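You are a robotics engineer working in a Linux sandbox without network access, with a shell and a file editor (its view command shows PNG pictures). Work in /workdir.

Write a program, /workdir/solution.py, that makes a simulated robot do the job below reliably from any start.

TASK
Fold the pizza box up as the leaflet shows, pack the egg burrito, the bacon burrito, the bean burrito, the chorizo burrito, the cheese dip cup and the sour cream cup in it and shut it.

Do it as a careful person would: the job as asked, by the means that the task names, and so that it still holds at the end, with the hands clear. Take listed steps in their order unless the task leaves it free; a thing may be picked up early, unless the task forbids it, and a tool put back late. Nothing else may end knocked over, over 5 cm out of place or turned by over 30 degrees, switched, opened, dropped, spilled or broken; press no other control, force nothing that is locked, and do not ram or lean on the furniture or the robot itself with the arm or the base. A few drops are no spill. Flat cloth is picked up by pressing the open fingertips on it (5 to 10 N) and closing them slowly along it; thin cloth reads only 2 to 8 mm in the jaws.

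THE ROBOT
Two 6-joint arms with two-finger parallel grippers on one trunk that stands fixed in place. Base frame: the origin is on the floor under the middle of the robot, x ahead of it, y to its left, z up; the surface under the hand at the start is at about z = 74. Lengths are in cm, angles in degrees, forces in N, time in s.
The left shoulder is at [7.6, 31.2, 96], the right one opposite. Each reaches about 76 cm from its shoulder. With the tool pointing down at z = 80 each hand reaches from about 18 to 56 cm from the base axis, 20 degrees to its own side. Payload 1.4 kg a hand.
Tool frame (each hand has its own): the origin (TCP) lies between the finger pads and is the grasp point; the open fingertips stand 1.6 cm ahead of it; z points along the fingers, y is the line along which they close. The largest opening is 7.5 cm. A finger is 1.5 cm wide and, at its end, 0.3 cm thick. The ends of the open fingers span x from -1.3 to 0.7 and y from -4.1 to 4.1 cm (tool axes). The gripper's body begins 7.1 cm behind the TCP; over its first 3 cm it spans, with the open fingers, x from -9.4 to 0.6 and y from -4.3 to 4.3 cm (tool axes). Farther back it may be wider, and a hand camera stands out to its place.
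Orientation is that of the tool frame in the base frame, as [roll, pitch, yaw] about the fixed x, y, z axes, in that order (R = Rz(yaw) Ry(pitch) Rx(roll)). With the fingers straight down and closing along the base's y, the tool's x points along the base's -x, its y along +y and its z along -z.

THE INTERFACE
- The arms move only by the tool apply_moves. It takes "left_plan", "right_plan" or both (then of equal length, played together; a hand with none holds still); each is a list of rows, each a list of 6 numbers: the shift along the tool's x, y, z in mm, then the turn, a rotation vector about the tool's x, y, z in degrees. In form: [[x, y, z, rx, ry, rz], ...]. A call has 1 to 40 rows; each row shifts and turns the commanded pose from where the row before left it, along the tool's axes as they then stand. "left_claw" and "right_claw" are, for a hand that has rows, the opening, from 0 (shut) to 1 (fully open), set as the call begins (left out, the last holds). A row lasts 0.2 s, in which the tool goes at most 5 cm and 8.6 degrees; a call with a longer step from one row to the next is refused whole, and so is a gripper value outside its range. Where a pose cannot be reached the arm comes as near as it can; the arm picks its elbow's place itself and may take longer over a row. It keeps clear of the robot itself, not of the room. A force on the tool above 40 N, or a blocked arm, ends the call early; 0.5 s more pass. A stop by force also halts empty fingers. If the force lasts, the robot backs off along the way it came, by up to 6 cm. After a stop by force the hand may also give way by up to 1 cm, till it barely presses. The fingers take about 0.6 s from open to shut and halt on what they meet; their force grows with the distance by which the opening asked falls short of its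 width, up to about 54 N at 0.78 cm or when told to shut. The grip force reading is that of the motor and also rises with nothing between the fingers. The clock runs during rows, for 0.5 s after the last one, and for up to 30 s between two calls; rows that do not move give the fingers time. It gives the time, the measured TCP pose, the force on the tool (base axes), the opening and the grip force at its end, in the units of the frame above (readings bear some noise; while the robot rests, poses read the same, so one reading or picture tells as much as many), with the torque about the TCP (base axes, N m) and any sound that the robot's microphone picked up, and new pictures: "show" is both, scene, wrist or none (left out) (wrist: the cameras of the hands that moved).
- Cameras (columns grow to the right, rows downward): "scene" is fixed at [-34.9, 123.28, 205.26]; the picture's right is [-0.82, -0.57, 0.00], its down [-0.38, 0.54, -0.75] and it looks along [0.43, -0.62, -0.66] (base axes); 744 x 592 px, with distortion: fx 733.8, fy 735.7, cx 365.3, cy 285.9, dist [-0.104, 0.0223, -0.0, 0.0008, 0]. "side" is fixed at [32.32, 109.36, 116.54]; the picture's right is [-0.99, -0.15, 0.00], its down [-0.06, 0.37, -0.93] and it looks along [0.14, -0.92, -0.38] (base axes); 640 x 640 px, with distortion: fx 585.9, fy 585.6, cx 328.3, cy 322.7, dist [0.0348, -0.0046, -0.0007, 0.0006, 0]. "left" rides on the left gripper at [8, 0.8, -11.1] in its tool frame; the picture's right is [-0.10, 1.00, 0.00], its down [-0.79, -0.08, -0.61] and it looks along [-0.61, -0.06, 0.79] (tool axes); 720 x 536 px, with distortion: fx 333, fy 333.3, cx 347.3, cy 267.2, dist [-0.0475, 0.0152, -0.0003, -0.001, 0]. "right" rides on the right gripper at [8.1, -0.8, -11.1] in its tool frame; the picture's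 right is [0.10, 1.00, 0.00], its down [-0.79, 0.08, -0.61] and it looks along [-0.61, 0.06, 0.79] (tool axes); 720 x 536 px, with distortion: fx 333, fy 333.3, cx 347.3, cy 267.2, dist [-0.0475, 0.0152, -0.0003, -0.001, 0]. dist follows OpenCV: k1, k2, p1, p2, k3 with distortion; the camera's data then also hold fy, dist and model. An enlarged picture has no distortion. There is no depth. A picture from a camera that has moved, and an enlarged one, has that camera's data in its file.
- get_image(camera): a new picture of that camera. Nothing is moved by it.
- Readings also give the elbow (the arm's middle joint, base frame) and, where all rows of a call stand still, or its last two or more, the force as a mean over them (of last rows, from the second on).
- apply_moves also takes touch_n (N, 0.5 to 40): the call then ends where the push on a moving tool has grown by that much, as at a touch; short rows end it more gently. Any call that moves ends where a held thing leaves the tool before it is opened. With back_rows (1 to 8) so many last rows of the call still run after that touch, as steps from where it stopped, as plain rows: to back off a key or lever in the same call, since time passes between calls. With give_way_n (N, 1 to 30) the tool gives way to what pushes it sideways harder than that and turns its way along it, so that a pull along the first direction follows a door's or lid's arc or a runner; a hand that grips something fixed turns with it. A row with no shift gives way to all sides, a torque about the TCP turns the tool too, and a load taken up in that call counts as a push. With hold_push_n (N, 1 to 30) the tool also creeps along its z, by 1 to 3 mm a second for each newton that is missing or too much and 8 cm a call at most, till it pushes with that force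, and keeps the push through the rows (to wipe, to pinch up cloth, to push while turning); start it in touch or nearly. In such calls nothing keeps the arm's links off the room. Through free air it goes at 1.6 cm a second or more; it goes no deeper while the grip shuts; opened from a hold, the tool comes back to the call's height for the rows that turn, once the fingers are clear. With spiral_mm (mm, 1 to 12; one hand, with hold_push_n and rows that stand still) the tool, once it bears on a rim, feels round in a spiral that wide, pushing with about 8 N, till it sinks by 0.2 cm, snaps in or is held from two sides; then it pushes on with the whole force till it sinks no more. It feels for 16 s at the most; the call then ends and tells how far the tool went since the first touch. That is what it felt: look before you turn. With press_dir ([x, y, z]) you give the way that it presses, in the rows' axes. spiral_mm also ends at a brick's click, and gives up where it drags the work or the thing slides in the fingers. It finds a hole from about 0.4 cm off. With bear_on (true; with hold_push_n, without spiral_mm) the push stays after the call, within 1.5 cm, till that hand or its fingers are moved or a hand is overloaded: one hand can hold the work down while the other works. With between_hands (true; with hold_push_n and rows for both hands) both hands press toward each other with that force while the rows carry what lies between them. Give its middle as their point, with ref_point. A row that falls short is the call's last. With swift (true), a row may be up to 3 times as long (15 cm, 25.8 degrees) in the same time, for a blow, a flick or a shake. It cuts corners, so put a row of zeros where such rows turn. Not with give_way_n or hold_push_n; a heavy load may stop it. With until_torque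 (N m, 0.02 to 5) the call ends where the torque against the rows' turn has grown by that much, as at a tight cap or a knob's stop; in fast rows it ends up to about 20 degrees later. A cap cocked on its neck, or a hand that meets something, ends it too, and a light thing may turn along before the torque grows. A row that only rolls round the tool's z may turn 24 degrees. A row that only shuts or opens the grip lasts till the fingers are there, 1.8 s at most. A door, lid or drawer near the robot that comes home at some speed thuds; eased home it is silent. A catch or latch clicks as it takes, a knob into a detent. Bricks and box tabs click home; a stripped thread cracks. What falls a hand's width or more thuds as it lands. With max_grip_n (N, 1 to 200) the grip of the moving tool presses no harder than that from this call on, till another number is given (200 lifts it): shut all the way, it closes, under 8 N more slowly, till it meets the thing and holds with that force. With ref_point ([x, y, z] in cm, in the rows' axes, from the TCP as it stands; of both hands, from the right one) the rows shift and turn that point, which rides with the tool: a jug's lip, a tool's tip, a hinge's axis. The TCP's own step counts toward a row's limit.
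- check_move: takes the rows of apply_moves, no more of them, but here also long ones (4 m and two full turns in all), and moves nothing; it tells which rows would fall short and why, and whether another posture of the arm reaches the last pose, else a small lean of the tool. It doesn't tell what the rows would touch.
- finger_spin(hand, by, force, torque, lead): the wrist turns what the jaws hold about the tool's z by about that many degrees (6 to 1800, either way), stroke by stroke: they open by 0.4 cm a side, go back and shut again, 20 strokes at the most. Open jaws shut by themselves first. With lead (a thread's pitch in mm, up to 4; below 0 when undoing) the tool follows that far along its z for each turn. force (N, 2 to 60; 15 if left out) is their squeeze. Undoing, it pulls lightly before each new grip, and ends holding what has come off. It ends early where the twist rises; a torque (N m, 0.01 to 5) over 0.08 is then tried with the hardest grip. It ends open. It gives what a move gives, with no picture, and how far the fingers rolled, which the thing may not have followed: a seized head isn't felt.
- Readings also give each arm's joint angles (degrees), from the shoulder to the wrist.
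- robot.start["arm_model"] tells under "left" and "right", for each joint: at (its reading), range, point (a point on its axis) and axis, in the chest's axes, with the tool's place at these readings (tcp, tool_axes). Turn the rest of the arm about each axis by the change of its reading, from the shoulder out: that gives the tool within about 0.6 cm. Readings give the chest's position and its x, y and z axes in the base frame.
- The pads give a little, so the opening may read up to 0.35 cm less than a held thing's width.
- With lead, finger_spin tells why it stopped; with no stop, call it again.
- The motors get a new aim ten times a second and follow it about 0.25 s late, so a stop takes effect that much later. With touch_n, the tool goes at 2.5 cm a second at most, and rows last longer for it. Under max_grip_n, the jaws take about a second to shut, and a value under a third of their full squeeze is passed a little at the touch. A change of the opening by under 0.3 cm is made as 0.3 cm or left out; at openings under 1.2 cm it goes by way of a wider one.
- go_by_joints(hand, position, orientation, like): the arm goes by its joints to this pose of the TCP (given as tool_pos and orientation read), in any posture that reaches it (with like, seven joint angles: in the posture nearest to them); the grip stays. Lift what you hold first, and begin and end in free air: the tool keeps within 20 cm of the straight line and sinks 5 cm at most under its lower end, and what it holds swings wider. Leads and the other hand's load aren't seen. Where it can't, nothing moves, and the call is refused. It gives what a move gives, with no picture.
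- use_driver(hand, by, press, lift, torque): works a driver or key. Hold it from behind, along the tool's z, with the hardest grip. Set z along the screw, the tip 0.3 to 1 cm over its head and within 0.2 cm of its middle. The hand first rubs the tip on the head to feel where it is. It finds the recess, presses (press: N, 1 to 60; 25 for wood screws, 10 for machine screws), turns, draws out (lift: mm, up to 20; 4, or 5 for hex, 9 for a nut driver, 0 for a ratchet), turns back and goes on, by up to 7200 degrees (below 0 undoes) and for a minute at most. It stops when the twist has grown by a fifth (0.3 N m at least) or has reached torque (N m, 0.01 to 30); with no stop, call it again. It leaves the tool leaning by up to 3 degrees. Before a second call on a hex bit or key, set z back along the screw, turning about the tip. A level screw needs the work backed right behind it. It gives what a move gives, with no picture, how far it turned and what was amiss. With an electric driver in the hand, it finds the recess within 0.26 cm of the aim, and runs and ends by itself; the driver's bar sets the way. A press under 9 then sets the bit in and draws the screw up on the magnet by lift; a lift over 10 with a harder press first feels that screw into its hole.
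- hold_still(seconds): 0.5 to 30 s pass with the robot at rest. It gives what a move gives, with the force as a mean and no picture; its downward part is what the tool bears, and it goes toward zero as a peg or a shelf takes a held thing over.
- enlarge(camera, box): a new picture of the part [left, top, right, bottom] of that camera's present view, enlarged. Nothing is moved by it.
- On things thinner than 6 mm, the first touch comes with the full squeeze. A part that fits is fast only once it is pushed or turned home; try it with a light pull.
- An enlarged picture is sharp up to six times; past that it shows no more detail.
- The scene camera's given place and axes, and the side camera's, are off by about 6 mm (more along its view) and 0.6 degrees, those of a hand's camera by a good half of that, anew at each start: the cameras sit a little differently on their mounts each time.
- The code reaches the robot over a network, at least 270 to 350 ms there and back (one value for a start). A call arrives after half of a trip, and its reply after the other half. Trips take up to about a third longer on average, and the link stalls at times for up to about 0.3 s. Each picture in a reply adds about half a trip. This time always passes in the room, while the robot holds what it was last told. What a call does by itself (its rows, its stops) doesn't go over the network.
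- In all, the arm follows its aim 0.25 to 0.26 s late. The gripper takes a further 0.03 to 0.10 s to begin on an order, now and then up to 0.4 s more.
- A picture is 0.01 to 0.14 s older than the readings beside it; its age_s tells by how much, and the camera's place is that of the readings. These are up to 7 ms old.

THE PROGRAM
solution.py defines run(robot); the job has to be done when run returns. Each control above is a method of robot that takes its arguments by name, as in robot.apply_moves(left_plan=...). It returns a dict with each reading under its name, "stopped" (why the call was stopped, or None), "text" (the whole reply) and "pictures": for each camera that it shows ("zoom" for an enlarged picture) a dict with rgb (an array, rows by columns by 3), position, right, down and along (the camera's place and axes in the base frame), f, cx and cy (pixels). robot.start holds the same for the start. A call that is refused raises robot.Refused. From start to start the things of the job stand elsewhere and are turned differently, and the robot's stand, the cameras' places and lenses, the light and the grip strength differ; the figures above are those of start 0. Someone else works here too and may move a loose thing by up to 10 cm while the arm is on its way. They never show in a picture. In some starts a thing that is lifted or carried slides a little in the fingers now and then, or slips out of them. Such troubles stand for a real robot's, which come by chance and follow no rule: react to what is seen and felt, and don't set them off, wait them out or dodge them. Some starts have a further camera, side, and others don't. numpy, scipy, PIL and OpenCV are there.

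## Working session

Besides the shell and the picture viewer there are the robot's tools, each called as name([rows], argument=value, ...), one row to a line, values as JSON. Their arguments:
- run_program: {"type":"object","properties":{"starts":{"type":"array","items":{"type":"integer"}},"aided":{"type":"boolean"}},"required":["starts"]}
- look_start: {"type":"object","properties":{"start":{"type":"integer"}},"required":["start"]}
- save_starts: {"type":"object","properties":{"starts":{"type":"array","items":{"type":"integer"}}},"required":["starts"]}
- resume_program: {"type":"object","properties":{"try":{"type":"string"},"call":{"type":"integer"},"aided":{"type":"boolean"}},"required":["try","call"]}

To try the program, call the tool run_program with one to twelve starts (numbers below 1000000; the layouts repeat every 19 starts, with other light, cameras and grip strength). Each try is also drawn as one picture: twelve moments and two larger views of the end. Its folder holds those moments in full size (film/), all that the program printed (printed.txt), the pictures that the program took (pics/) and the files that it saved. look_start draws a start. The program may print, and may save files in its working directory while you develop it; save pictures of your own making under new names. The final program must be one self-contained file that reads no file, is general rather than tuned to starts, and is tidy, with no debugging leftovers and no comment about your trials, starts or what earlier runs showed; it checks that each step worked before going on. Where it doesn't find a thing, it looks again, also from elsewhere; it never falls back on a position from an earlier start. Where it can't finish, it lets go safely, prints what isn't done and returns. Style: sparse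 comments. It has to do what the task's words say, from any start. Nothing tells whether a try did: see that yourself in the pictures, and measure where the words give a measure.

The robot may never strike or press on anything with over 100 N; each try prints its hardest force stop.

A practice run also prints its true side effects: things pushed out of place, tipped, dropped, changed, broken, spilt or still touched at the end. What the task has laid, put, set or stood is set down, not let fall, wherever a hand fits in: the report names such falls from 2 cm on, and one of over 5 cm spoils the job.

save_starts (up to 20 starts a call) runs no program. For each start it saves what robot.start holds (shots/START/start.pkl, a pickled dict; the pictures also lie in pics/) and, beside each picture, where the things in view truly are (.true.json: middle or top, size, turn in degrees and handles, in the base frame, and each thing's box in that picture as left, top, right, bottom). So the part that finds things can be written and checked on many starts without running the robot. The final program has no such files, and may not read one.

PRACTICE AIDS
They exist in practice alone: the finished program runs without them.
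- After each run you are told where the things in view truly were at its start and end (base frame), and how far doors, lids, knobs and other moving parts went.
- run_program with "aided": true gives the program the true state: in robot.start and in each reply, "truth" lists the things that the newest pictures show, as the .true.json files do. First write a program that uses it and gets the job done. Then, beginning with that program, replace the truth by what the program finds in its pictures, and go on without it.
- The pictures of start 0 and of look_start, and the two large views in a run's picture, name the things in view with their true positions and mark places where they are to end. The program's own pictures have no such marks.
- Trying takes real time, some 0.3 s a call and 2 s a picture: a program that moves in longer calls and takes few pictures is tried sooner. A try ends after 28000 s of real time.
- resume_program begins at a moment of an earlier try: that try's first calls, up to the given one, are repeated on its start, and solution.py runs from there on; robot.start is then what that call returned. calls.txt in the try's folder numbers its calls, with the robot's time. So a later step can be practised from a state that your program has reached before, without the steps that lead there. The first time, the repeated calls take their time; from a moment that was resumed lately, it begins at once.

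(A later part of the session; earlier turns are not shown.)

```bash
cd /workdir; cat dev/src/2_vision.py
```

```text
# ---------------------------------------------------------------- pictures

class View:
    """A picture from a hand's camera."""

    def __init__(self, picture, arm):
        axes = np.column_stack([picture['right'], picture['down'], picture['along']])
        self.arm, self.reading, self.opening = arm, arm.reading, arm.opening
        self.given = inverse(arm.reading) @ pose(picture['position'], Rotation.from_matrix(axes).as_matrix())
        self.locate()
        self.focus = np.array([picture['f'], picture.get('fy') or picture['f']])
        self.middle = np.array([picture['cx'], picture['cy']])
        self.dist = np.zeros(5) if picture.get('dist') is None else np.asarray(picture['dist'], float)
        smooth = cv2.GaussianBlur(np.asarray(picture['rgb'], np.float32), (0, 0), .9) + 4
        self.light = np.log(smooth.mean(2))
        self.light -= np.percentile(self.light[::8, ::8], 85)
        self.warmth = np.log(smooth[..., 0] / smooth[..., 2])
        green = np.log(smooth[..., 1] ** 2 / (smooth[..., 0] * smooth[..., 2]))
        rough = cv2.GaussianBlur(np.minimum(np.hypot(*np.gradient(self.light)), .08), (0, 0), 2.5)
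        self.looks = np.stack([self.warmth, green, self.light, rough], -1).astype(np.float16)

    def locate(self):
        self.tool, self.mount = self.arm.true(self.reading), pose(self.arm.shift) @ self.given

    def hide(self, middles, radii):
        height, width = self.light.shape
        rays = unit(self.rays(np.stack(np.meshgrid(np.arange(2., width, 4), np.arange(2., height, 4)), -1)))
        middles = at(inverse(self.camera()), middles)
        ahead = middles[:, 2] > radii
        hidden = (rays @ middles[ahead].T > np.sqrt(norm(middles[ahead]) ** 2 - radii[ahead] ** 2)).any(-1)
        self.looks[cv2.resize(hidden.astype(np.uint8), (width, height), interpolation=cv2.INTER_NEAREST) > 0] = np.nan

    def sample(self, points):
        """Warmth, greenness, light and roughness at the points; NaN where they are not in view."""
        local = at(inverse(self.camera()), points)
        pixels = self.pixels(local)
        seen = self.inside(pixels, 1) & (local[..., 2] > 3)
        x, y = np.moveaxis(np.where(seen[..., None], pixels + .5, 0).astype(int), -1, 0)
        return np.moveaxis(np.where(seen[..., None], self.looks[y, x] - self.arm.white, np.nan), -1, 0)

    def card(self, points):
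        """1 where card is seen, -1 where the table is, and 0 where neither."""
        warmth, green, light, _ = self.sample(points)
        return np.where((light > -.85) & (warmth < .8) & (abs(green) < .5), np.clip((warmth - .17) / .1, -1, 1), 0)

    def camera(self, error=np.zeros(6)):
        return self.tool @ small_pose(error) @ self.mount

    def pixels(self, p):
        """Where points in the camera's frame appear."""
        xy = np.clip(p[..., :2] / np.maximum(p[..., 2:], 1e-3), -1.6, 1.6)
        x, y, r2 = xy[..., 0], xy[..., 1], (xy ** 2).sum(-1)
        k1, k2, p1, p2, k3 = self.dist[:5]
        skew = np.stack([2 * p1 * x * y + p2 * (r2 + 2 * x * x), p1 * (r2 + 2 * y * y) + 2 * p2 * x * y], -1)
        return (xy * (1 + r2 * (k1 + r2 * (k2 + r2 * k3)))[..., None] + skew) * self.focus + self.middle

    def rays(self, pixels):
        ray = np.concatenate([(pixels - self.middle) / self.focus, np.ones_like(pixels[..., :1], float)], -1)
        for _ in range(6):
            ray[..., :2] += (pixels - self.pixels(ray)) / self.focus
        return ray

    def inside(self, pixels, rim=3):
        return ((pixels > rim) & (pixels < np.array(self.light.shape[::-1]) - 1 - rim)).all(-1)

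    @staticmethod
    def read(image, pixels):
        pixels = pixels.astype(np.float32)
        return cv2.remap(image, pixels[..., 0], pixels[..., 1], cv2.INTER_LINEAR, borderMode=cv2.BORDER_REPLICATE)


def small_pose(error):
    return pose(error[..., 3:], turn(error[..., :3], 1.))


def edge_samples(step=.45):
    panel, point, along = [], [], []
    for i, outline in enumerate(OUTLINES):
        for a, b in zip(outline, np.roll(outline, -1, 0)):
            count = max(1, round(norm(b - a) / step))
            for share in (np.arange(count) + .5) / count:
                panel.append(i)
                point.append([*(a + (b - a) * share), 0])
                along.append([*unit(b - a), 0])
    return np.array(panel), np.array(point), np.array(along)


EDGE_PANEL, EDGE_POINT, EDGE_ALONG = edge_samples()
# A state is: the camera's error (6), the box's x, y, z, its tilts and yaw, and the panels' angles.
ERROR, PLACE, ANGLES = slice(0, 6), slice(6, 12), slice(12, None)


def box_pose(place):
    return pose(place[..., :3], turn(UP, place[..., 5]) @ turn(U, place[..., 3]) @ turn(V, place[..., 4]))


def place_of(spot):
    return np.array([spot[0], spot[1], TABLE, 0, 0, spot[2]], float)


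def frames_in_camera(view, state):
    box = inverse(view.camera(state[..., ERROR])) @ box_pose(state[..., PLACE])
    return box[..., None, :, :] @ panel_frames(state[..., ANGLES])


def card_depth(frames, rays):
    """How far along each ray from the camera it meets card, in lengths of the ray."""
    depth = np.full(len(rays), np.inf)
    for back, outline in zip(inverse(frames), OUTLINES):
        eye, way = pos(back), rays @ rot(back).T
        far = -eye[2] / np.where(abs(way[:, 2]) < 1e-9, 1e-9, way[:, 2])
        offset = (eye + way * far[:, None])[:, None, :2] - outline
        side = unit(np.roll(outline, -1, 0) - outline)
        within = (side[:, 0] * offset[..., 1] - side[:, 1] * offset[..., 0] > -.05).all(1)
        depth = np.where(within & (far > 0), np.minimum(depth, far), depth)
    return depth


def outline_in_view(view, frames):
    """The edge samples that stand against the background: panel, point on it, pixel and outward direction."""
    own = frames[EDGE_PANEL]
    point = at(own, EDGE_POINT)
    across = unit(np.cross(spin(rot(own), EDGE_ALONG), point))
    across *= np.sign((across * spin(rot(own), np.cross(EDGE_ALONG, UP))).sum(1))[:, None]
    local = EDGE_POINT + UP * CARD * np.sign((across * own[:, :3, 2]).sum(1))[:, None]
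    point = at(own, local)
    pixel = view.pixels(point)
    tangent = unit(view.pixels(point + .1 * spin(rot(own), EDGE_ALONG)) - pixel)
    normal = tangent[:, ::-1] * [1, -1]
    normal *= np.sign((normal * (view.pixels(point + .1 * across) - pixel)).sum(1))[:, None]
    free = np.isinf(card_depth(frames, point + .12 * across)) & np.isinf(card_depth(frames, point + .6 * across))
    keep = free & (point[:, 2] > 3) & view.inside(pixel)
    return EDGE_PANEL[keep], local[keep], pixel[keep], normal[keep]


def card_edges(view, pixel, normal, reach):
    """How much each place along the normals looks like the step from card to table, and whether it can be seen."""
    steps = np.arange(-reach - 2, reach + 3.)
    line = pixel[:, None] + normal[:, None] * steps[:, None]
    warmth, light = view.read(view.warmth, line), view.read(view.light, line)
    seen = view.inside(line[:, 4:]) & (light[:, 4:] > -.85)
    return np.clip((warmth[:, :-4] - warmth[:, 4:] - .1) / .25, 0, 2) * seen, seen


Fit = namedtuple('Fit', 'state doubt agree disagree')


def fit_box(view, start, spread, widths=(24, 16, 11, 7, 5, 3.5, 2.5, 2, 1.6)):
    """The state near the start that lays the box's outline on the picture."""
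    state, free = start.copy(), np.flatnonzero(spread)
    agree = disagree = 0
    normal_matrix = np.diag(spread[free] ** -2.)
    for width in widths:
        panel, local, pixel, normal = outline_in_view(view, frames_in_camera(view, state))
        if len(panel) < 10:
            break
        reach = int(width * 2.5) + 2
        steps = np.arange(-reach, reach + 1.)
        edge, seen = card_edges(view, pixel, normal, reach)
        peak = (edge ** .5 * np.exp(-.5 * (steps / width) ** 2)).argmax(1)
        near = edge ** 2 * (abs(steps - steps[peak, None]) <= 4)
        offset = near @ steps / (near.sum(1) + 1e-9)
        strength = np.minimum(np.sqrt(near.max(1)), 1)
        trials = np.tile(state, (len(free) + 1, 1))
        trials[np.arange(len(free)) + 1, free] += .02
        moved = view.pixels(at(frames_in_camera(view, trials)[:, panel], local))
        slope = ((moved[1:] - moved[0]) * normal).sum(-1).T / .02
        change = np.zeros(len(free))
        for _ in range(5):
            miss = offset - slope @ change
            weight = strength / (1 + (miss / width) ** 2) ** 2 / (width * 1.5) ** 2
            normal_matrix = slope.T @ (slope * weight[:, None]) + np.diag(spread[free] ** -2.)
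            change = np.linalg.solve(normal_matrix, slope.T @ (weight * offset) + (start - state)[free] / spread[free] ** 2)
        state[free] += change
        good = (strength > .3) & (abs(miss) < 2)
        agree, disagree = good.sum(), (~good & seen[:, reach]).sum()
    doubt = np.zeros((len(state), len(state)))
    doubt[np.ix_(free, free)] = np.linalg.inv(normal_matrix)
    return Fit(state, doubt, agree, disagree)


def mount_shift(view):
    """How far a hand's camera sits from its given place, from the two fingertips seen against the table."""
    tips = np.array([(.5, side * (view.opening / 2 + .18), 1.6) for side in (-1, 1)])
    seen = []
    for x, y in view.pixels(at(inverse(view.given), tips)).astype(int):
        patch = np.exp(view.light[y - 30:y + 40, x - 30:x + 30])
        ground, finger = np.median(patch[:12]), np.percentile(patch[-20:], 15)
        if finger > .6 * ground or patch[:12].min() < .75 * ground:
            return None
        rows, columns = np.nonzero(patch < (ground + finger) / 2)
        seen.append((x - 30 + columns[rows < rows.min() + 4].mean(), y - 30 + rows.min() - .5))
    rays = unit(view.rays(np.array(seen)) @ rot(view.given).T)
    sideways = np.eye(3) - rays[:, :, None] * rays[:, None]
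    shift = np.linalg.solve(sideways.sum(0) + .005 * np.eye(3), spin(sideways, tips - pos(view.given)).sum(0))
    return shift if norm(shift) < 1.6 else None


def summit(score, spots, steps):
    """The best of the spots (x, y, yaw), refined, and its score."""
    around = np.column_stack(grid(*[np.arange(-2, 3) if step else [0] for step in steps]))
    for scale in (.5, .2, .08, 0):
        scores = np.concatenate([score(flat(*part.T)[:, None]) for part in np.array_split(spots, len(spots) // 3000 + 1)])
        best = spots[scores > scores.max() - .01 * abs(scores.max()) - 1e-9].mean(0) if scale < .5 else spots[scores.argmax()]
        spots = best + around * steps * scale
    return best, scores.max()


def find_box(views, angles, spots, steps):
    """Where the box's shape fits the card in the views best, and how well (1 at most)."""
    frames, middle, patterns = panel_frames(angles), flat(*spots.mean(0)), []
    for view in views:
        eye = at(inverse(middle), pos(view.camera()))
        edge = at(frames[EDGE_PANEL], EDGE_POINT)[::9]
        across = unit(np.cross(spin(rot(frames[EDGE_PANEL]), EDGE_ALONG)[::9], edge - eye))
        points = edge + across * np.array([1., -1.])[:, None, None] * steps[0]
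        covered = np.isfinite(card_depth(pose(-eye) @ frames, (points - eye).reshape(-1, 3))).reshape(2, -1)
        rim = covered[0] != covered[1]
        patterns.append((view, points[:, rim].reshape(-1, 3), np.where(covered[:, rim], 1, -1).ravel()))

    def score(T):
        return sum(view.card(at(T, points)) @ signs for view, points, signs in patterns)

    spot, best = summit(score, spots, steps)
    return spot, best / (10 + sum(abs(view.card(at(flat(*spot), points))).sum() for view, points, _ in patterns))


def likely_angle(view, box, angles, panel):
    """The panel's angle that fits the card in the view best; the expected one unless the view tells against it."""
    index = NAMES.index(panel)
    states = np.tile(angles, (22, 1))
    states[1:, index] = np.arange(0, 161, 8)
    eye = pos(view.camera())
    frames = pose(-eye) @ box @ panel_frames(states)
    moved = np.flatnonzero(np.ptp(frames, axis=0).max((1, 2))[EDGE_PANEL] > 0)[::5]
    rays = at(frames[:, EDGE_PANEL[moved]], (EDGE_POINT + .7 * np.cross(UP, EDGE_ALONG))[moved]).reshape(-1, 3)
    card = view.card(rays + eye)
    rays, card = rays[card != 0], card[card != 0]
    scores = np.array([card @ np.isfinite(card_depth(frame, rays)) for frame in frames])
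    return states[(scores - abs(states[:, index] - angles[index]) * .08).argmax(), index]


LEAFLET = pose(R=turn(V, -60))
SKETCHES = np.array([(h, a, 0) for h in (22.6, 14.2) for a in (15.2, 5, -5.3, -15.6)] + [(5.2, a, 0) for a in (15.2, 2.5, -13.1)])


def find_leaflet(views):
    """The leaflet's foot from its eleven sketches, and how many of them the best view shows."""
    points = at(LEAFLET, (SKETCHES + np.array([0, 4.7, -4.7])[:, None, None] * V).reshape(-1, 3))

    def counts(T):
        warmth = np.array([view.sample(at(T, points))[0] for view in views]).reshape(len(views), -1, 3, len(SKETCHES))
        return np.nansum(np.clip((warmth[:, :, 0] - warmth[:, :, 1:].max(2)) / .2, -.5, 1), -1)

    spots = np.column_stack(grid(np.arange(44, 88, 1.5), np.arange(-30, 31, 1.5), range(-30, 31, 5)))
    spot = summit(lambda T: counts(T).sum(0), spots, (1.5, 1.5, 5))[0]
    return spot, counts(flat(*spot)[None, None]).max()


# Warmth and greenness of each thing's colour.
TINTS = dict(zip(BURRITOS + CUPS, np.array([(1.15, .95), (.93, -.92), (-.16, 1.1), (1.2, .16), (1.1, .8), (-.05, .03)])))
LABEL = np.column_stack(grid((-1.9, -.7, .7, 1.9), (-1.1, 0, 1.1), [1.6]))
FOIL = np.column_stack(grid((2.8, 3.7, 4.6), (-1.2, 0, 1.2), [1.3]))
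BESIDE = np.column_stack(grid((-4.5, -3, -1.5, 0, 1.5, 3, 4.5), (-2.7, 2.7), [0]))
RING = spin(turn(UP, np.arange(0, 360, 22.5)), U)


def tinted(name, warmth, green):
    along = (warmth * TINTS[name][0] + green * TINTS[name][1]) / norm(TINTS[name]) ** 2
    across = abs(warmth * TINTS[name][1] - green * TINTS[name][0]) / norm(TINTS[name]) ** 2
    return np.clip((along - .4) * 5, 0, 1) * np.clip((.4 * along - across) * 10, 0, 1)


def likeness(view, name, T):
    """How much the view looks like the thing at each pose (1 at most)."""
    if name in BURRITOS:
        eye = at(inverse(T), pos(view.camera())) - UP * 1.8
        T = T @ pose(UP * 1.8, turn(U, -np.degrees(np.arctan2(eye[..., 1], eye[..., 2]))))
        label, beside, *ends = (view.sample(at(T, points)) for points in (LABEL, BESIDE, FOIL, FOIL * [-1, 1, 1]))
        parts = [tinted(name, *label[:2]), 1 - np.maximum(np.clip(beside[3] / .05, 0, 1), tinted(name, *beside[:2])) * .5]
        parts += [np.clip(foil[3] / .025, 0, 1) * (abs(foil[0]) < .3) * (abs(foil[1]) < .3) for foil in ends]
    else:
        middle, top, groove, rim, beside, far = (view.sample(at(T, RING * radius + UP * 3.5)) for radius in (.6, 1.4, 1.87, 2.1, 2.55, 5))
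        if name == CUPS[0]:
            inner, step = tinted(name, *top[:2]) * tinted(name, *middle[:2]), np.clip((top[0] - rim[0]) / .8, 0, 1)
        else:
            inner = (abs(top[0]) < .2) * np.clip(2.6 + top[2] * 4, 0, 1) * np.clip(1.5 - abs(top[2] - np.roll(middle[2], 8, -1)) / .08, 0, 1)
            step = (.8 + .15 * np.clip((rim[2] - beside[2] - rim[0] + beside[0]) / .15, -1, 1)
                    + .15 * np.clip((top[2] + rim[2] - 2 * groove[2]) / .1, -1, 1))
        edge = np.clip((np.minimum(rim[3], np.roll(rim[3], 8, -1)) - .003) / .009, 0, 1)
        parts = [inner, step, edge, edge, 1 - np.clip(far[3] / .04, 0, 1) * .7]
    counts = [np.maximum(np.isfinite(part).sum(-1), .8 * part.shape[-1]) for part in parts]
    return np.prod([np.maximum(np.nansum(part, -1) / count, 0) for part, count in zip(parts, counts)], 0)


def find_item(view, name, middle, reach):
    """The spot (x, y, yaw) within reach of the middle where the view shows the thing best, and how well."""
    x, y = grid(*[np.arange(m - r, m + r, .6) for m, r in zip(middle, np.broadcast_to(reach, 2))])
    tops = np.column_stack([x, y, x * 0 + TABLE + 3.4])
    warmth, green, light, _ = view.sample(tops)
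    coloured = (abs(warmth) < .2) & (light > -.5) if name == CUPS[1] else tinted(name, warmth, green) > .3
    likely = np.flatnonzero(coloured & (unit(pos(view.camera()) - tops)[:, 2] > .45))
    if not len(likely):
        return np.array([*middle[:2], 0.]), 0.
    spots = np.array([(x[i], y[i], yaw) for i in likely for yaw in (range(0, 180, 15) if name in BURRITOS else [0])])
    return summit(lambda T: likeness(view, name, T), spots, (.6, .6, 15 * (name in BURRITOS)))
```

```bash
cd /workdir; cat dev/src/5_eyes.py dev/src/6_hands.py
```

```text
# ---------------------------------------------------------------- looking

# High poses of the left hand for a look round: x, y, z, lean and where it points to.
LOOKOUTS = ((29, 28, 98, 5, -35), (33, 12, 99, 12, -15), (32, 24, 100, 38, -10), (34, 44, 100, 24, 0), (28, 46, 98, 0, 20))
GROUND = np.column_stack(grid(range(0, 90), range(-80, 80), [TABLE])).reshape(90, 160, 3)
LEAFLET_BALLS = np.column_stack(grid(np.linspace(-14, 14, 10), np.linspace(-20, 20, 14), [0]))


def spots_round(spot, reach, step, swing, swing_step):
    shifts = np.arange(-reach, reach + .01, step)
    return spot + np.column_stack(grid(shifts, shifts, np.arange(-swing, swing + .01, swing_step)))


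def merit(fit):
    return fit.agree - fit.disagree


class Eyes(Cell):
    """Finding the things, and keeping the model of the box true."""

    def view(self, arm):
        view = View(self.robot.get_image(camera=arm.name)['pictures'][arm.name], arm)
        for each in self.arms:
            view.hide(*each.balls(each.joints(each.pose)[0], each.opening))
        return view

    def sight(self, view, name, middle, reach):
        view.hide(at(self.leaflet[0], LEAFLET_BALLS), np.full(len(LEAFLET_BALLS), 2.4))
        return find_item(view, name, middle, reach)

    def watch(self, arm, point, distance, heading=None):
        """A view from a hand that points at the point."""
        R, lean = stances((0, 12, 24, 36, 48))
        farther = np.array([0, 5, 11.])[:, None]
        ways = touch(point, R, UP * (distance + farther[..., None])).reshape(-1, 1, 4, 4)
        swing = norm(rotvec(rot(arm.pose).T @ R)) * .005 if heading is None else 2 - 2 * R[:, :, 0] @ turn(UP, heading)[:, 0]
        self.travel(arm, ways[self.pick_way(arm, ways, (lean * .03 + farther * .15 + swing).ravel(), opening=7.5, free=0), 0], 7.5)
        return self.view(arm)

    def look_round(self, aside=0.):
        views = []
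        for arm in self.arms:
            self.park(self.other(arm))
            for x, y, z, lean, toward in LOOKOUTS:
                goal = pose((x, y * arm.side, z), upright(180 + toward * arm.side + aside, lean, toward * arm.side + aside))
                if self.room(arm, goal[None], 7.5, free=0)[0] > 0:
                    self.travel(arm, goal, 7.5)
                    views.append(self.view(arm))
        return views

    def tune(self, views):
        """Calibrate both arms on views of the flat blank. Tells whether most of the views agree afterwards."""
        for arm in self.arms:
            shifts = [shift for shift in (mount_shift(view) for view in views if view.arm is arm) if shift is not None]
            arm.shift = np.median(shifts, 0) if shifts else arm.shift
        spread = np.concatenate([[3, 3, 3, 1.5, 1.5, 1], np.zeros(6 + len(NAMES))])
        for first in (0, 2, 4):
            state = np.concatenate([np.zeros(6), self.place, self.angles])
            fits = [(view, fit_box(view, state, spread, (40, 28, 20, 14, 10, 7, 5, 3.5, 2.5, 2, 1.6)[first:])) for view in views]
            fits = [(view, fit) for view, fit in fits if fit.agree > 60 and fit.disagree < .25 * fit.agree]
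            self.place = calibrate(self.arms, fits, self.place)
            for view in views:
                view.locate()
        errors = [[norm(fit.state[3:6]) for view, fit in fits if view.arm is arm] for arm in self.arms]
        return all(len(error) > 1 and np.percentile(error, 75) < 1.1 for error in errors)

    def explore(self):
        """Find the blank, the leaflet and the food, and calibrate the arms."""
        for aside in (0, 20, -20):
            views = self.look_round(aside)
            for arm in self.arms:
                table = np.hstack([view.sample(GROUND[28:72, 28:140].reshape(-1, 3)) for view in views if view.arm is arm])
                table = table[:2, table[2] > -.45]
                arm.white[:2] += np.median(table[:, table[0] < np.percentile(table[0], 10) + .15], 1)
            self.place = place_of(find_box(views, self.angles, spots_round((40, 0, 0), 26, 2, 60, 6), (2, 2, 6))[0])
            self.tune(views)
            foot, sketches = find_leaflet(views)
            if sketches < 5:
                continue
            self.leaflet = flat(*foot) @ LEAFLET @ pose(U * 15.5), np.array([15.5, 21.3, .3])
            for arm, along in ((self.right, (-15, 12)), (self.left, (33, 12))):
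                for u, v, heading in ((-12, along[0], 140), (12, along[0], 90), (12, along[1], 220), (-12, along[1], 270)):
                    views.append(self.watch(arm, at(self.box, (u, v, 0)), 11, heading * arm.side))
                self.park(arm)
            if self.tune(views):
                break
        else:
            raise Failed('the blank and the leaflet could not be made out')
        self.leaflet = flat(*find_leaflet(views)[0]) @ LEAFLET @ pose(U * 15.5), self.leaflet[1]
        self.items = {name: self.guesses(views, name)[0] for name in SIZES}
        warmth, _, light, _ = np.stack([view.sample(GROUND) for view in views], 1)
        self.bare = np.where(np.isfinite(light), np.where((light > -.55) & (warmth > -.09), 1, -1), 0).sum(0) > 0
        for name in SIZES:
            self.seek(name, views)

    def guesses(self, views, name):
        """Where the views show the thing, the likeliest spot first."""
        found, guesses = [self.sight(view, name, (47, 0), (35, 70)) for view in views], []
        for spot, _ in sorted(found, key=lambda one: -one[1] * sum(like ** 4 for other, like in found if norm((other - one[0])[:2]) < 3)):
            if all(norm((spot - other)[:2]) > 4 for other in guesses):
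                guesses.append(spot)
        return guesses[:3]

    def confirm(self, name, guess, least=.55):
        arm = self.left if guess[1] > 5 else self.right
        if self.other(arm).side * pos(self.other(arm).pose)[1] < 30:
            self.park(self.other(arm))
        for distance in (13, 18):
            spot, like = self.sight(self.watch(arm, (*guess[:2], TABLE + 2), distance), name, guess, 13)
            if like > least:
                self.items[name] = spot
                if norm((spot - guess)[:2]) < 4:
                    return True
                guess = spot
        return False

    def seek(self, name, views=()):
        """Find a thing by a close look: where it was last seen, else wherever a look round shows it."""
        if name in self.items and self.confirm(name, self.items[name]):
            return
        for aside, least in ((0, .55), (20, .48), (-20, .4)):
            views = views or self.look_round(aside)
            if any(self.confirm(name, guess, least) for guess in self.guesses(views, name)):
                return
            views = ()
        raise Failed(f'the {name} could not be found')

    def match(self, view, place, loose):
        state = np.concatenate([np.zeros(6), place, self.angles])
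        tipped = abs(place[3]) > 1
        spread = np.concatenate([[.5, .5, .5, .25, .25, .25], [1, 1, .3 * tipped, 2 * tipped, 0, 2],
                                 [10 if name in loose else 3 * (angle > 4 and name not in self.firm) for name, angle in zip(NAMES, self.angles)]])
        for _ in range(2 if loose else 1):
            for panel in loose:
                state[ANGLES][NAMES.index(panel)] = likely_angle(view, box_pose(state[PLACE]), state[ANGLES], panel)
            fit = fit_box(view, state, spread)
            state[PLACE] = fit.state[PLACE]
        return fit

    def look(self, arm, loose=(), view=None):
        """Bring the model in line with the hand's view. Gives how far the box lies from where it was thought to."""
        view, before = view or self.view(arm), self.box
        fit = self.match(view, self.place, loose)
        if fit.disagree > .35 * fit.agree + 10:
            spot = find_box([view], self.angles, spots_round(self.spot, 12, 1.5, 30, 5), (1.5, 1.5, 5))[0]
            other = self.match(view, place_of(spot), loose)
            if merit(other) > max(merit(fit), 0) + 30 and other.disagree < .35 * other.agree:
                fit = other
        if fit.agree > 20 and merit(fit) > 0:
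            self.place, self.angles = fit.state[PLACE], np.maximum(fit.state[ANGLES], 0)
            arm.bias = rot(view.tool) @ fit.state[3:6]
        return self.box @ inverse(before)

    def aim(self, arm, way):
        """Look from the start of a way, and fit the way to where the box is seen."""
        moved = self.look(arm) @ way
        if norm(pos(moved) - pos(way)).max() > 3:
            raise Failed('the box has moved')
        return moved

    def inspect(self, arm, *panels):
        """Gauge the panels from above."""
        hinges = pos(panel_frames(self.angles)[[NAMES.index(panel) for panel in panels or ['base']]])
        self.look(arm, panels, self.watch(arm, at(self.box, hinges.mean(0)), 15))
# ---------------------------------------------------------------- handling card

# Points along the edges of the two shut fingers.
SHUT_FINGERS = np.array([(x, side * (.3 + .3 * back), 1.6 - back) for back in np.arange(0, 6, .5)
                         for x in (.55, -1. - .25 * back - .07 * back ** 2) for side in (-1, 1)])
SIDES, WINGS = ('near side', 'far side'), ('near wing', 'far wing')
FRONT_EARS, BACK_EARS = ('near front ear', 'far front ear'), ('near back ear', 'far back ear')
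FRONT = ('front', 'top', 'inner')
# For each kind of panel: where the fingers push on it, how far it is overfolded and with how many newtons at most.
SWEEPS = {'side': ((0, 3.8), 164, 14), 'ear': ((3.4, 4.), 162, 5), 'wing': ((13.5, 3.1), 165, 16)}


def at_rest(angle):
    """Where a crease springs back to from this angle."""
    return .62 * angle - 10


class Hands(Eyes):
    """Ways of holding, shifting and creasing the card."""

    def frames_of(self, panel, angles):
        states = np.tile(self.angles, (len(angles), 1))
        states[:, NAMES.index(panel)] = angles
        return self.box @ panel_frames(states)[:, NAMES.index(panel)]

    def press(self, arm, spots, newtons, avoid):
        """Hold the card down at one of the spots, clear of the other hand's poses."""
        R, lean = stances()
        spots = at(self.box, np.array(spots, float))
        ways = touch(spots[:, None, None] + np.outer([7, 0], UP), R[:, None]).reshape(-1, 2, 4, 4)
        way = ways[self.pick_way(arm, ways, np.tile(lean * .02, len(spots)), np.outer([0, -newtons], UP), others=avoid, free=2)]
        self.travel(arm, way[0], 0)
        self.move(arm, [pose(UP * 1.2) @ way[1], pose(UP * -.5) @ way[1], arm.pushing(way[1], -UP * newtons)], (1, 4, 5))

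    def lift_off(self, arm, opening=None, height=6.):
        """Stop pushing, let go and back away upward."""
        here = arm.pose
        self.move(arm, here, 3)
        if opening is not None:
            self.set_grip(arm, opening)
        outward = turn(UP, arm.bearing(pos(here))) @ V
        lean = np.arange(0, 31, 5.)
        ways = pose(pos(here) + UP * height * np.array([[.5], [1]]), turn(-outward, np.outer(lean, [.5, 1])) @ rot(here))
        room = self.own_room(arm, ways, arm.opening, None)[0].min(1)
        self.move(arm, ways[(np.minimum(room, .5) - lean * .01).argmax()])

    def wall_way(self, arm, walls, alongs, moves=(), others=None):
        """The way of a hand that pinches one of the standing walls from above and can follow the moves."""
        spots = [(self.frames_of(wall, [self.angle(wall)])[0], along * (1 if wall == 'near side' else -1))
                 for wall in walls for along in alongs]
        which, sign, lean = grid(range(len(spots)), (90, -90), range(-42, 43, 7))
        point = np.array([at(frame, np.array([along, 3.5, 0])) for frame, along in spots])[which.astype(int)]
        heading = np.array([yaw_of(frame) for frame, _ in spots])[which.astype(int)]
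        grips = pose(point, upright(heading + 90 + sign) @ turn(V, lean))
        ways = np.array([pose(UP * 6), np.eye(4), *moves]) @ grips[:, None]
        best, score = self.choose(arm, ways, abs(lean) * .02 + which % len(alongs) * .1, -UP * 8,
                                  others=others, opening=4., skip=[*walls, *FRONT[1:]])
        return score, ways[best]

    def grip_wall(self, arm, plan):
        way = self.viable(arm, plan)
        self.travel(arm, way[0], 4.)
        grip = self.aim(arm, way)[1]
        self.move(arm, grip, 4)
        self.move(arm, grip, 6, 0, 40)
        if arm.opening < .08:
            raise Failed('the fingers missed the wall')
        return grip

    def box_room(self, spots):
        """How far the card keeps from the leaflet and the loose things at these spots."""
        points = at(flat(*np.transpose(spots))[:, None], at(panel_frames(self.angles)[EDGE_PANEL], EDGE_POINT)[::3])
        return min(block_gap(points, 0, block).min() for block in [self.leaflet, *self.item_blocks()])

    def best_spot(self, spots, merit):
        """The spot for the box where merit() is highest; earlier spots are preferred."""
        place, here, scores = self.place, self.spot, []
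        least = min(.5, self.box_room([here]) - .3)
        for i, spot in enumerate(spots):
            self.place = place_of(spot)
            room = self.box_room([spot])
            clear = room > least and self.box_room(np.linspace(here, spot, 5)) > least
            scores.append(merit() + min(room, 3) * .5 - i * .02 if clear else room - 999)
        self.place = place
        return spots[int(np.argmax(scores))]

    def carry(self, arm, spot, newtons=0):
        """Move the box, held by a wall, to the spot and bear down on it."""
        grips = flat(*np.linspace(self.spot, spot, 4).T) @ inverse(self.box) @ arm.pose
        self.move(arm, [*(pose(UP * .3) @ grips), arm.pushing(grips[-1], -UP * newtons)], speed=1.5, swing=2.)
        self.place = place_of(spot)

    def shift_box(self, spot):
        """Take the box by a standing wall and move it to the spot."""
        if norm((spot - self.spot) / [1, 1, 2]) < 1.2:
            return
        walls = [wall for wall in ('front', *SIDES) if self.angle(wall) > (80 if wall == 'front' else 55)]
        moves = flat(*np.linspace(self.spot, spot, 3)[1:].T) @ inverse(self.box)
        plans = {arm: self.wall_way(arm, walls, (0, 5, -5), moves, []) for arm in self.arms}
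        arm = max(self.arms, key=lambda a: plans[a][0])
        self.park(self.other(arm))
        self.grip_wall(arm, plans[arm])
        self.carry(arm, spot)
        self.lift_off(arm, 4.)
        self.look(arm, view=self.watch(arm, pos(self.box), 18))

    def against(self, panel, angles, spot, R):
        """Poses (by stance, then by angle) in which the shut fingers lie against the panel's outer face."""
        frames = self.frames_of(panel, angles)
        local = np.swapaxes(rot(frames), -1, -2) @ R[:, None]
        points = (SHUT_FINGERS - TIP) @ np.swapaxes(local, -1, -2) + [*spot, 0]
        outline = OUTLINES[NAMES.index(panel)]
        side, offset = np.roll(outline, -1, 0) - outline, points[..., None, :2] - outline
        over = (side[:, 0] * offset[..., 1] - side[:, 1] * offset[..., 0] > 0).all(-1)
        depth = np.where(over, points[..., 2], 0).max(-1) + CARD
        return frames @ touch(np.array([*spot, 0]) - UP * depth[..., None], local), frames[:, :3, 2]

    def sweep_way(self, arm, panel, others=None):
        """The way of a shut hand that comes down behind the panel and overfolds it, and the panel's normals."""
        kind = panel.split()[-1]
        (along, out), last, most = SWEEPS[kind]
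        along *= np.sign(OUTLINES[NAMES.index(panel)][:, 0].sum())
        angles = np.linspace(max(self.angle(panel), 0 if kind == 'ear' else 55), last, 10)
        R, lean = stances((0, 10, 20, 30, 40), 15)
        facing = R[:, :, 0] @ self.frames_of(panel, [90])[0, :3, 2]
        if kind == 'ear':
            keep, cost = facing > .7, lean * .04 + 3 * (1 - facing)
        else:
            keep, cost = facing > -2, lean * .02 - facing + 4 * abs(R[:, :, 2] @ self.box[:3, 1] + .4) * (kind == 'wing')
        ways, normals = self.against(panel, angles, (along, out), R[keep])
        ways[:, :2, 2, 3] += np.maximum(TABLE + 1.5 - at(ways[:, :2], TIP)[..., 2], 0)
        entry = pose(unit(normals[0] * [1, 1, 0]) * -1.6 + np.outer([4.5, 0], UP))
        ways = np.concatenate([entry @ ways[:, :1], ways], 1)
        forces = np.vstack([np.zeros((2, 3)), normals * np.linspace(.1, .55, 10)[:, None] * most])
        best, score = self.choose(arm, ways, cost[keep], forces, others=others, skip=[panel])
        return score, ways[best], normals

    def overfold(self, arm, panel):
        """Push the panel far past upright, harder wherever the hand lags, so that it springs back to upright."""
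        kind = panel.split()[-1]
        *plan, normals = self.sweep_way(arm, panel)
        way = self.viable(arm, plan)
        self.travel(arm, way[0], 0)
        way = self.aim(arm, way)
        self.settle(arm, way[1])
        step, astray, newtons, most = 0, np.zeros(3), 1., SWEEPS[kind][2]
        for _ in range(24):
            self.move(arm, arm.pushing(pose(astray) @ way[step + 2], normals[step] * newtons), 2)
            miss = at(way[step + 2], TIP) - at(arm.pose, TIP)
            lag = miss @ normals[step]
            astray = np.clip(astray + .5 * (miss - lag * normals[step]), -1.5, 1.5)
            if lag < (.2 if step == 9 else .6) or newtons >= most:
                if step == 9:
                    break
                step += 1
            newtons = np.clip(newtons + min(lag * 1.2, 1.5), 0, most)
        if kind == 'ear':
            self.move(arm, way[-2:5:-1])
        self.lift_off(arm, height=7.)
        self.expect(panel, 90)

    def pinch_way(self, arm, panel, spots, slants, first, top, others=None):
        """The way of a hand that takes the panel by its faces and turns it: in, round, back and out."""
        which, slant, sign, cant = grid(range(len(spots)), slants, (90, -90), (0, -12, 12))
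        R = turn(UP, slant) @ turn(U, 90 + cant) @ turn(UP, sign + 90)
        grips = touch(np.array([(*spot, 0) for spot in spots])[which.astype(int)], R, TIP * .6)
        angles = np.linspace(first, top, 7)
        ways = self.frames_of(panel, [first, first, *angles[1:], at_rest(top), at_rest(top)]) @ grips[:, None]
        lying = self.frames_of(panel, [self.angle(panel)] * 2) @ grips[:, None]
        ways[:, :2] = touch(at(lying, TIP * .6), rot(ways[:, :2]), TIP * .6)
        ways[:, [0, -1]] = ways[:, [0, -1]] @ pose(UP * -5)
        best, score = self.choose(arm, ways, abs(slant - slants[0]) * .02 + abs(cant) * .05 + which * .1,
                                  others=others, opening=1., skip=[panel], free=6)
        return score, ways[best]

    def pinch_fold(self, arm, panel, spots, slants, first, top):
        way = self.viable(arm, self.pinch_way(arm, panel, spots, slants, first, top))
        self.travel(arm, way[0], 4.5 + first / 25)
        self.move(arm, way[1], 4)
        self.move(arm, way[1], 6, 0, 40)
        if arm.opening < .08:
            self.set_grip(arm, 4.)
            self.move(arm, way[0], 3)
            raise Failed(f'the fingers missed the {panel}')
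        self.move(arm, way[2:-2], 2)
        self.move(arm, [*way[-4:-6:-1], way[-2]])
        self.set_grip(arm, 2.5)
        self.move(arm, way[-1], 3)
        self.expect(panel, at_rest(top))


class Astride:
    """An open hand set across a crease. Points are in the crease's frame (along, outward, up) and place one fingertip."""

    def __init__(self, arm, crease, sign, lean, outer=False):
        self.arm, self.crease, self.sign = arm, crease, sign
        self.R = turn(UP, 90 - 90 * sign) @ DOWN @ turn(V, lean)
        self.corner, self.side = -.3 - .7 * np.sign(lean), sign if outer else -sign

    def finger(self, width, share=1.):
        return np.stack(np.broadcast_arrays(self.corner, self.side * width / 2 * share, 1.6), -1)

    def pose(self, point, width, roll):
        return self.crease @ touch(point, turn(U, roll) @ self.R, self.finger(width))

    def loaded(self, point, width, roll, down, inward=0., share=1.):
        force = rot(self.crease) @ (0, -inward, -down)
        return self.arm.pushing(self.pose(point, width, roll), force, self.finger(width, share))

    def point(self, like=None):
        """Where the fingertip is, at the height of an earlier point if one is given."""
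        point = at(inverse(self.crease) @ self.arm.pose, self.finger(self.arm.opening))
        return point if like is None else np.array([*point[:2], like[2]])
```

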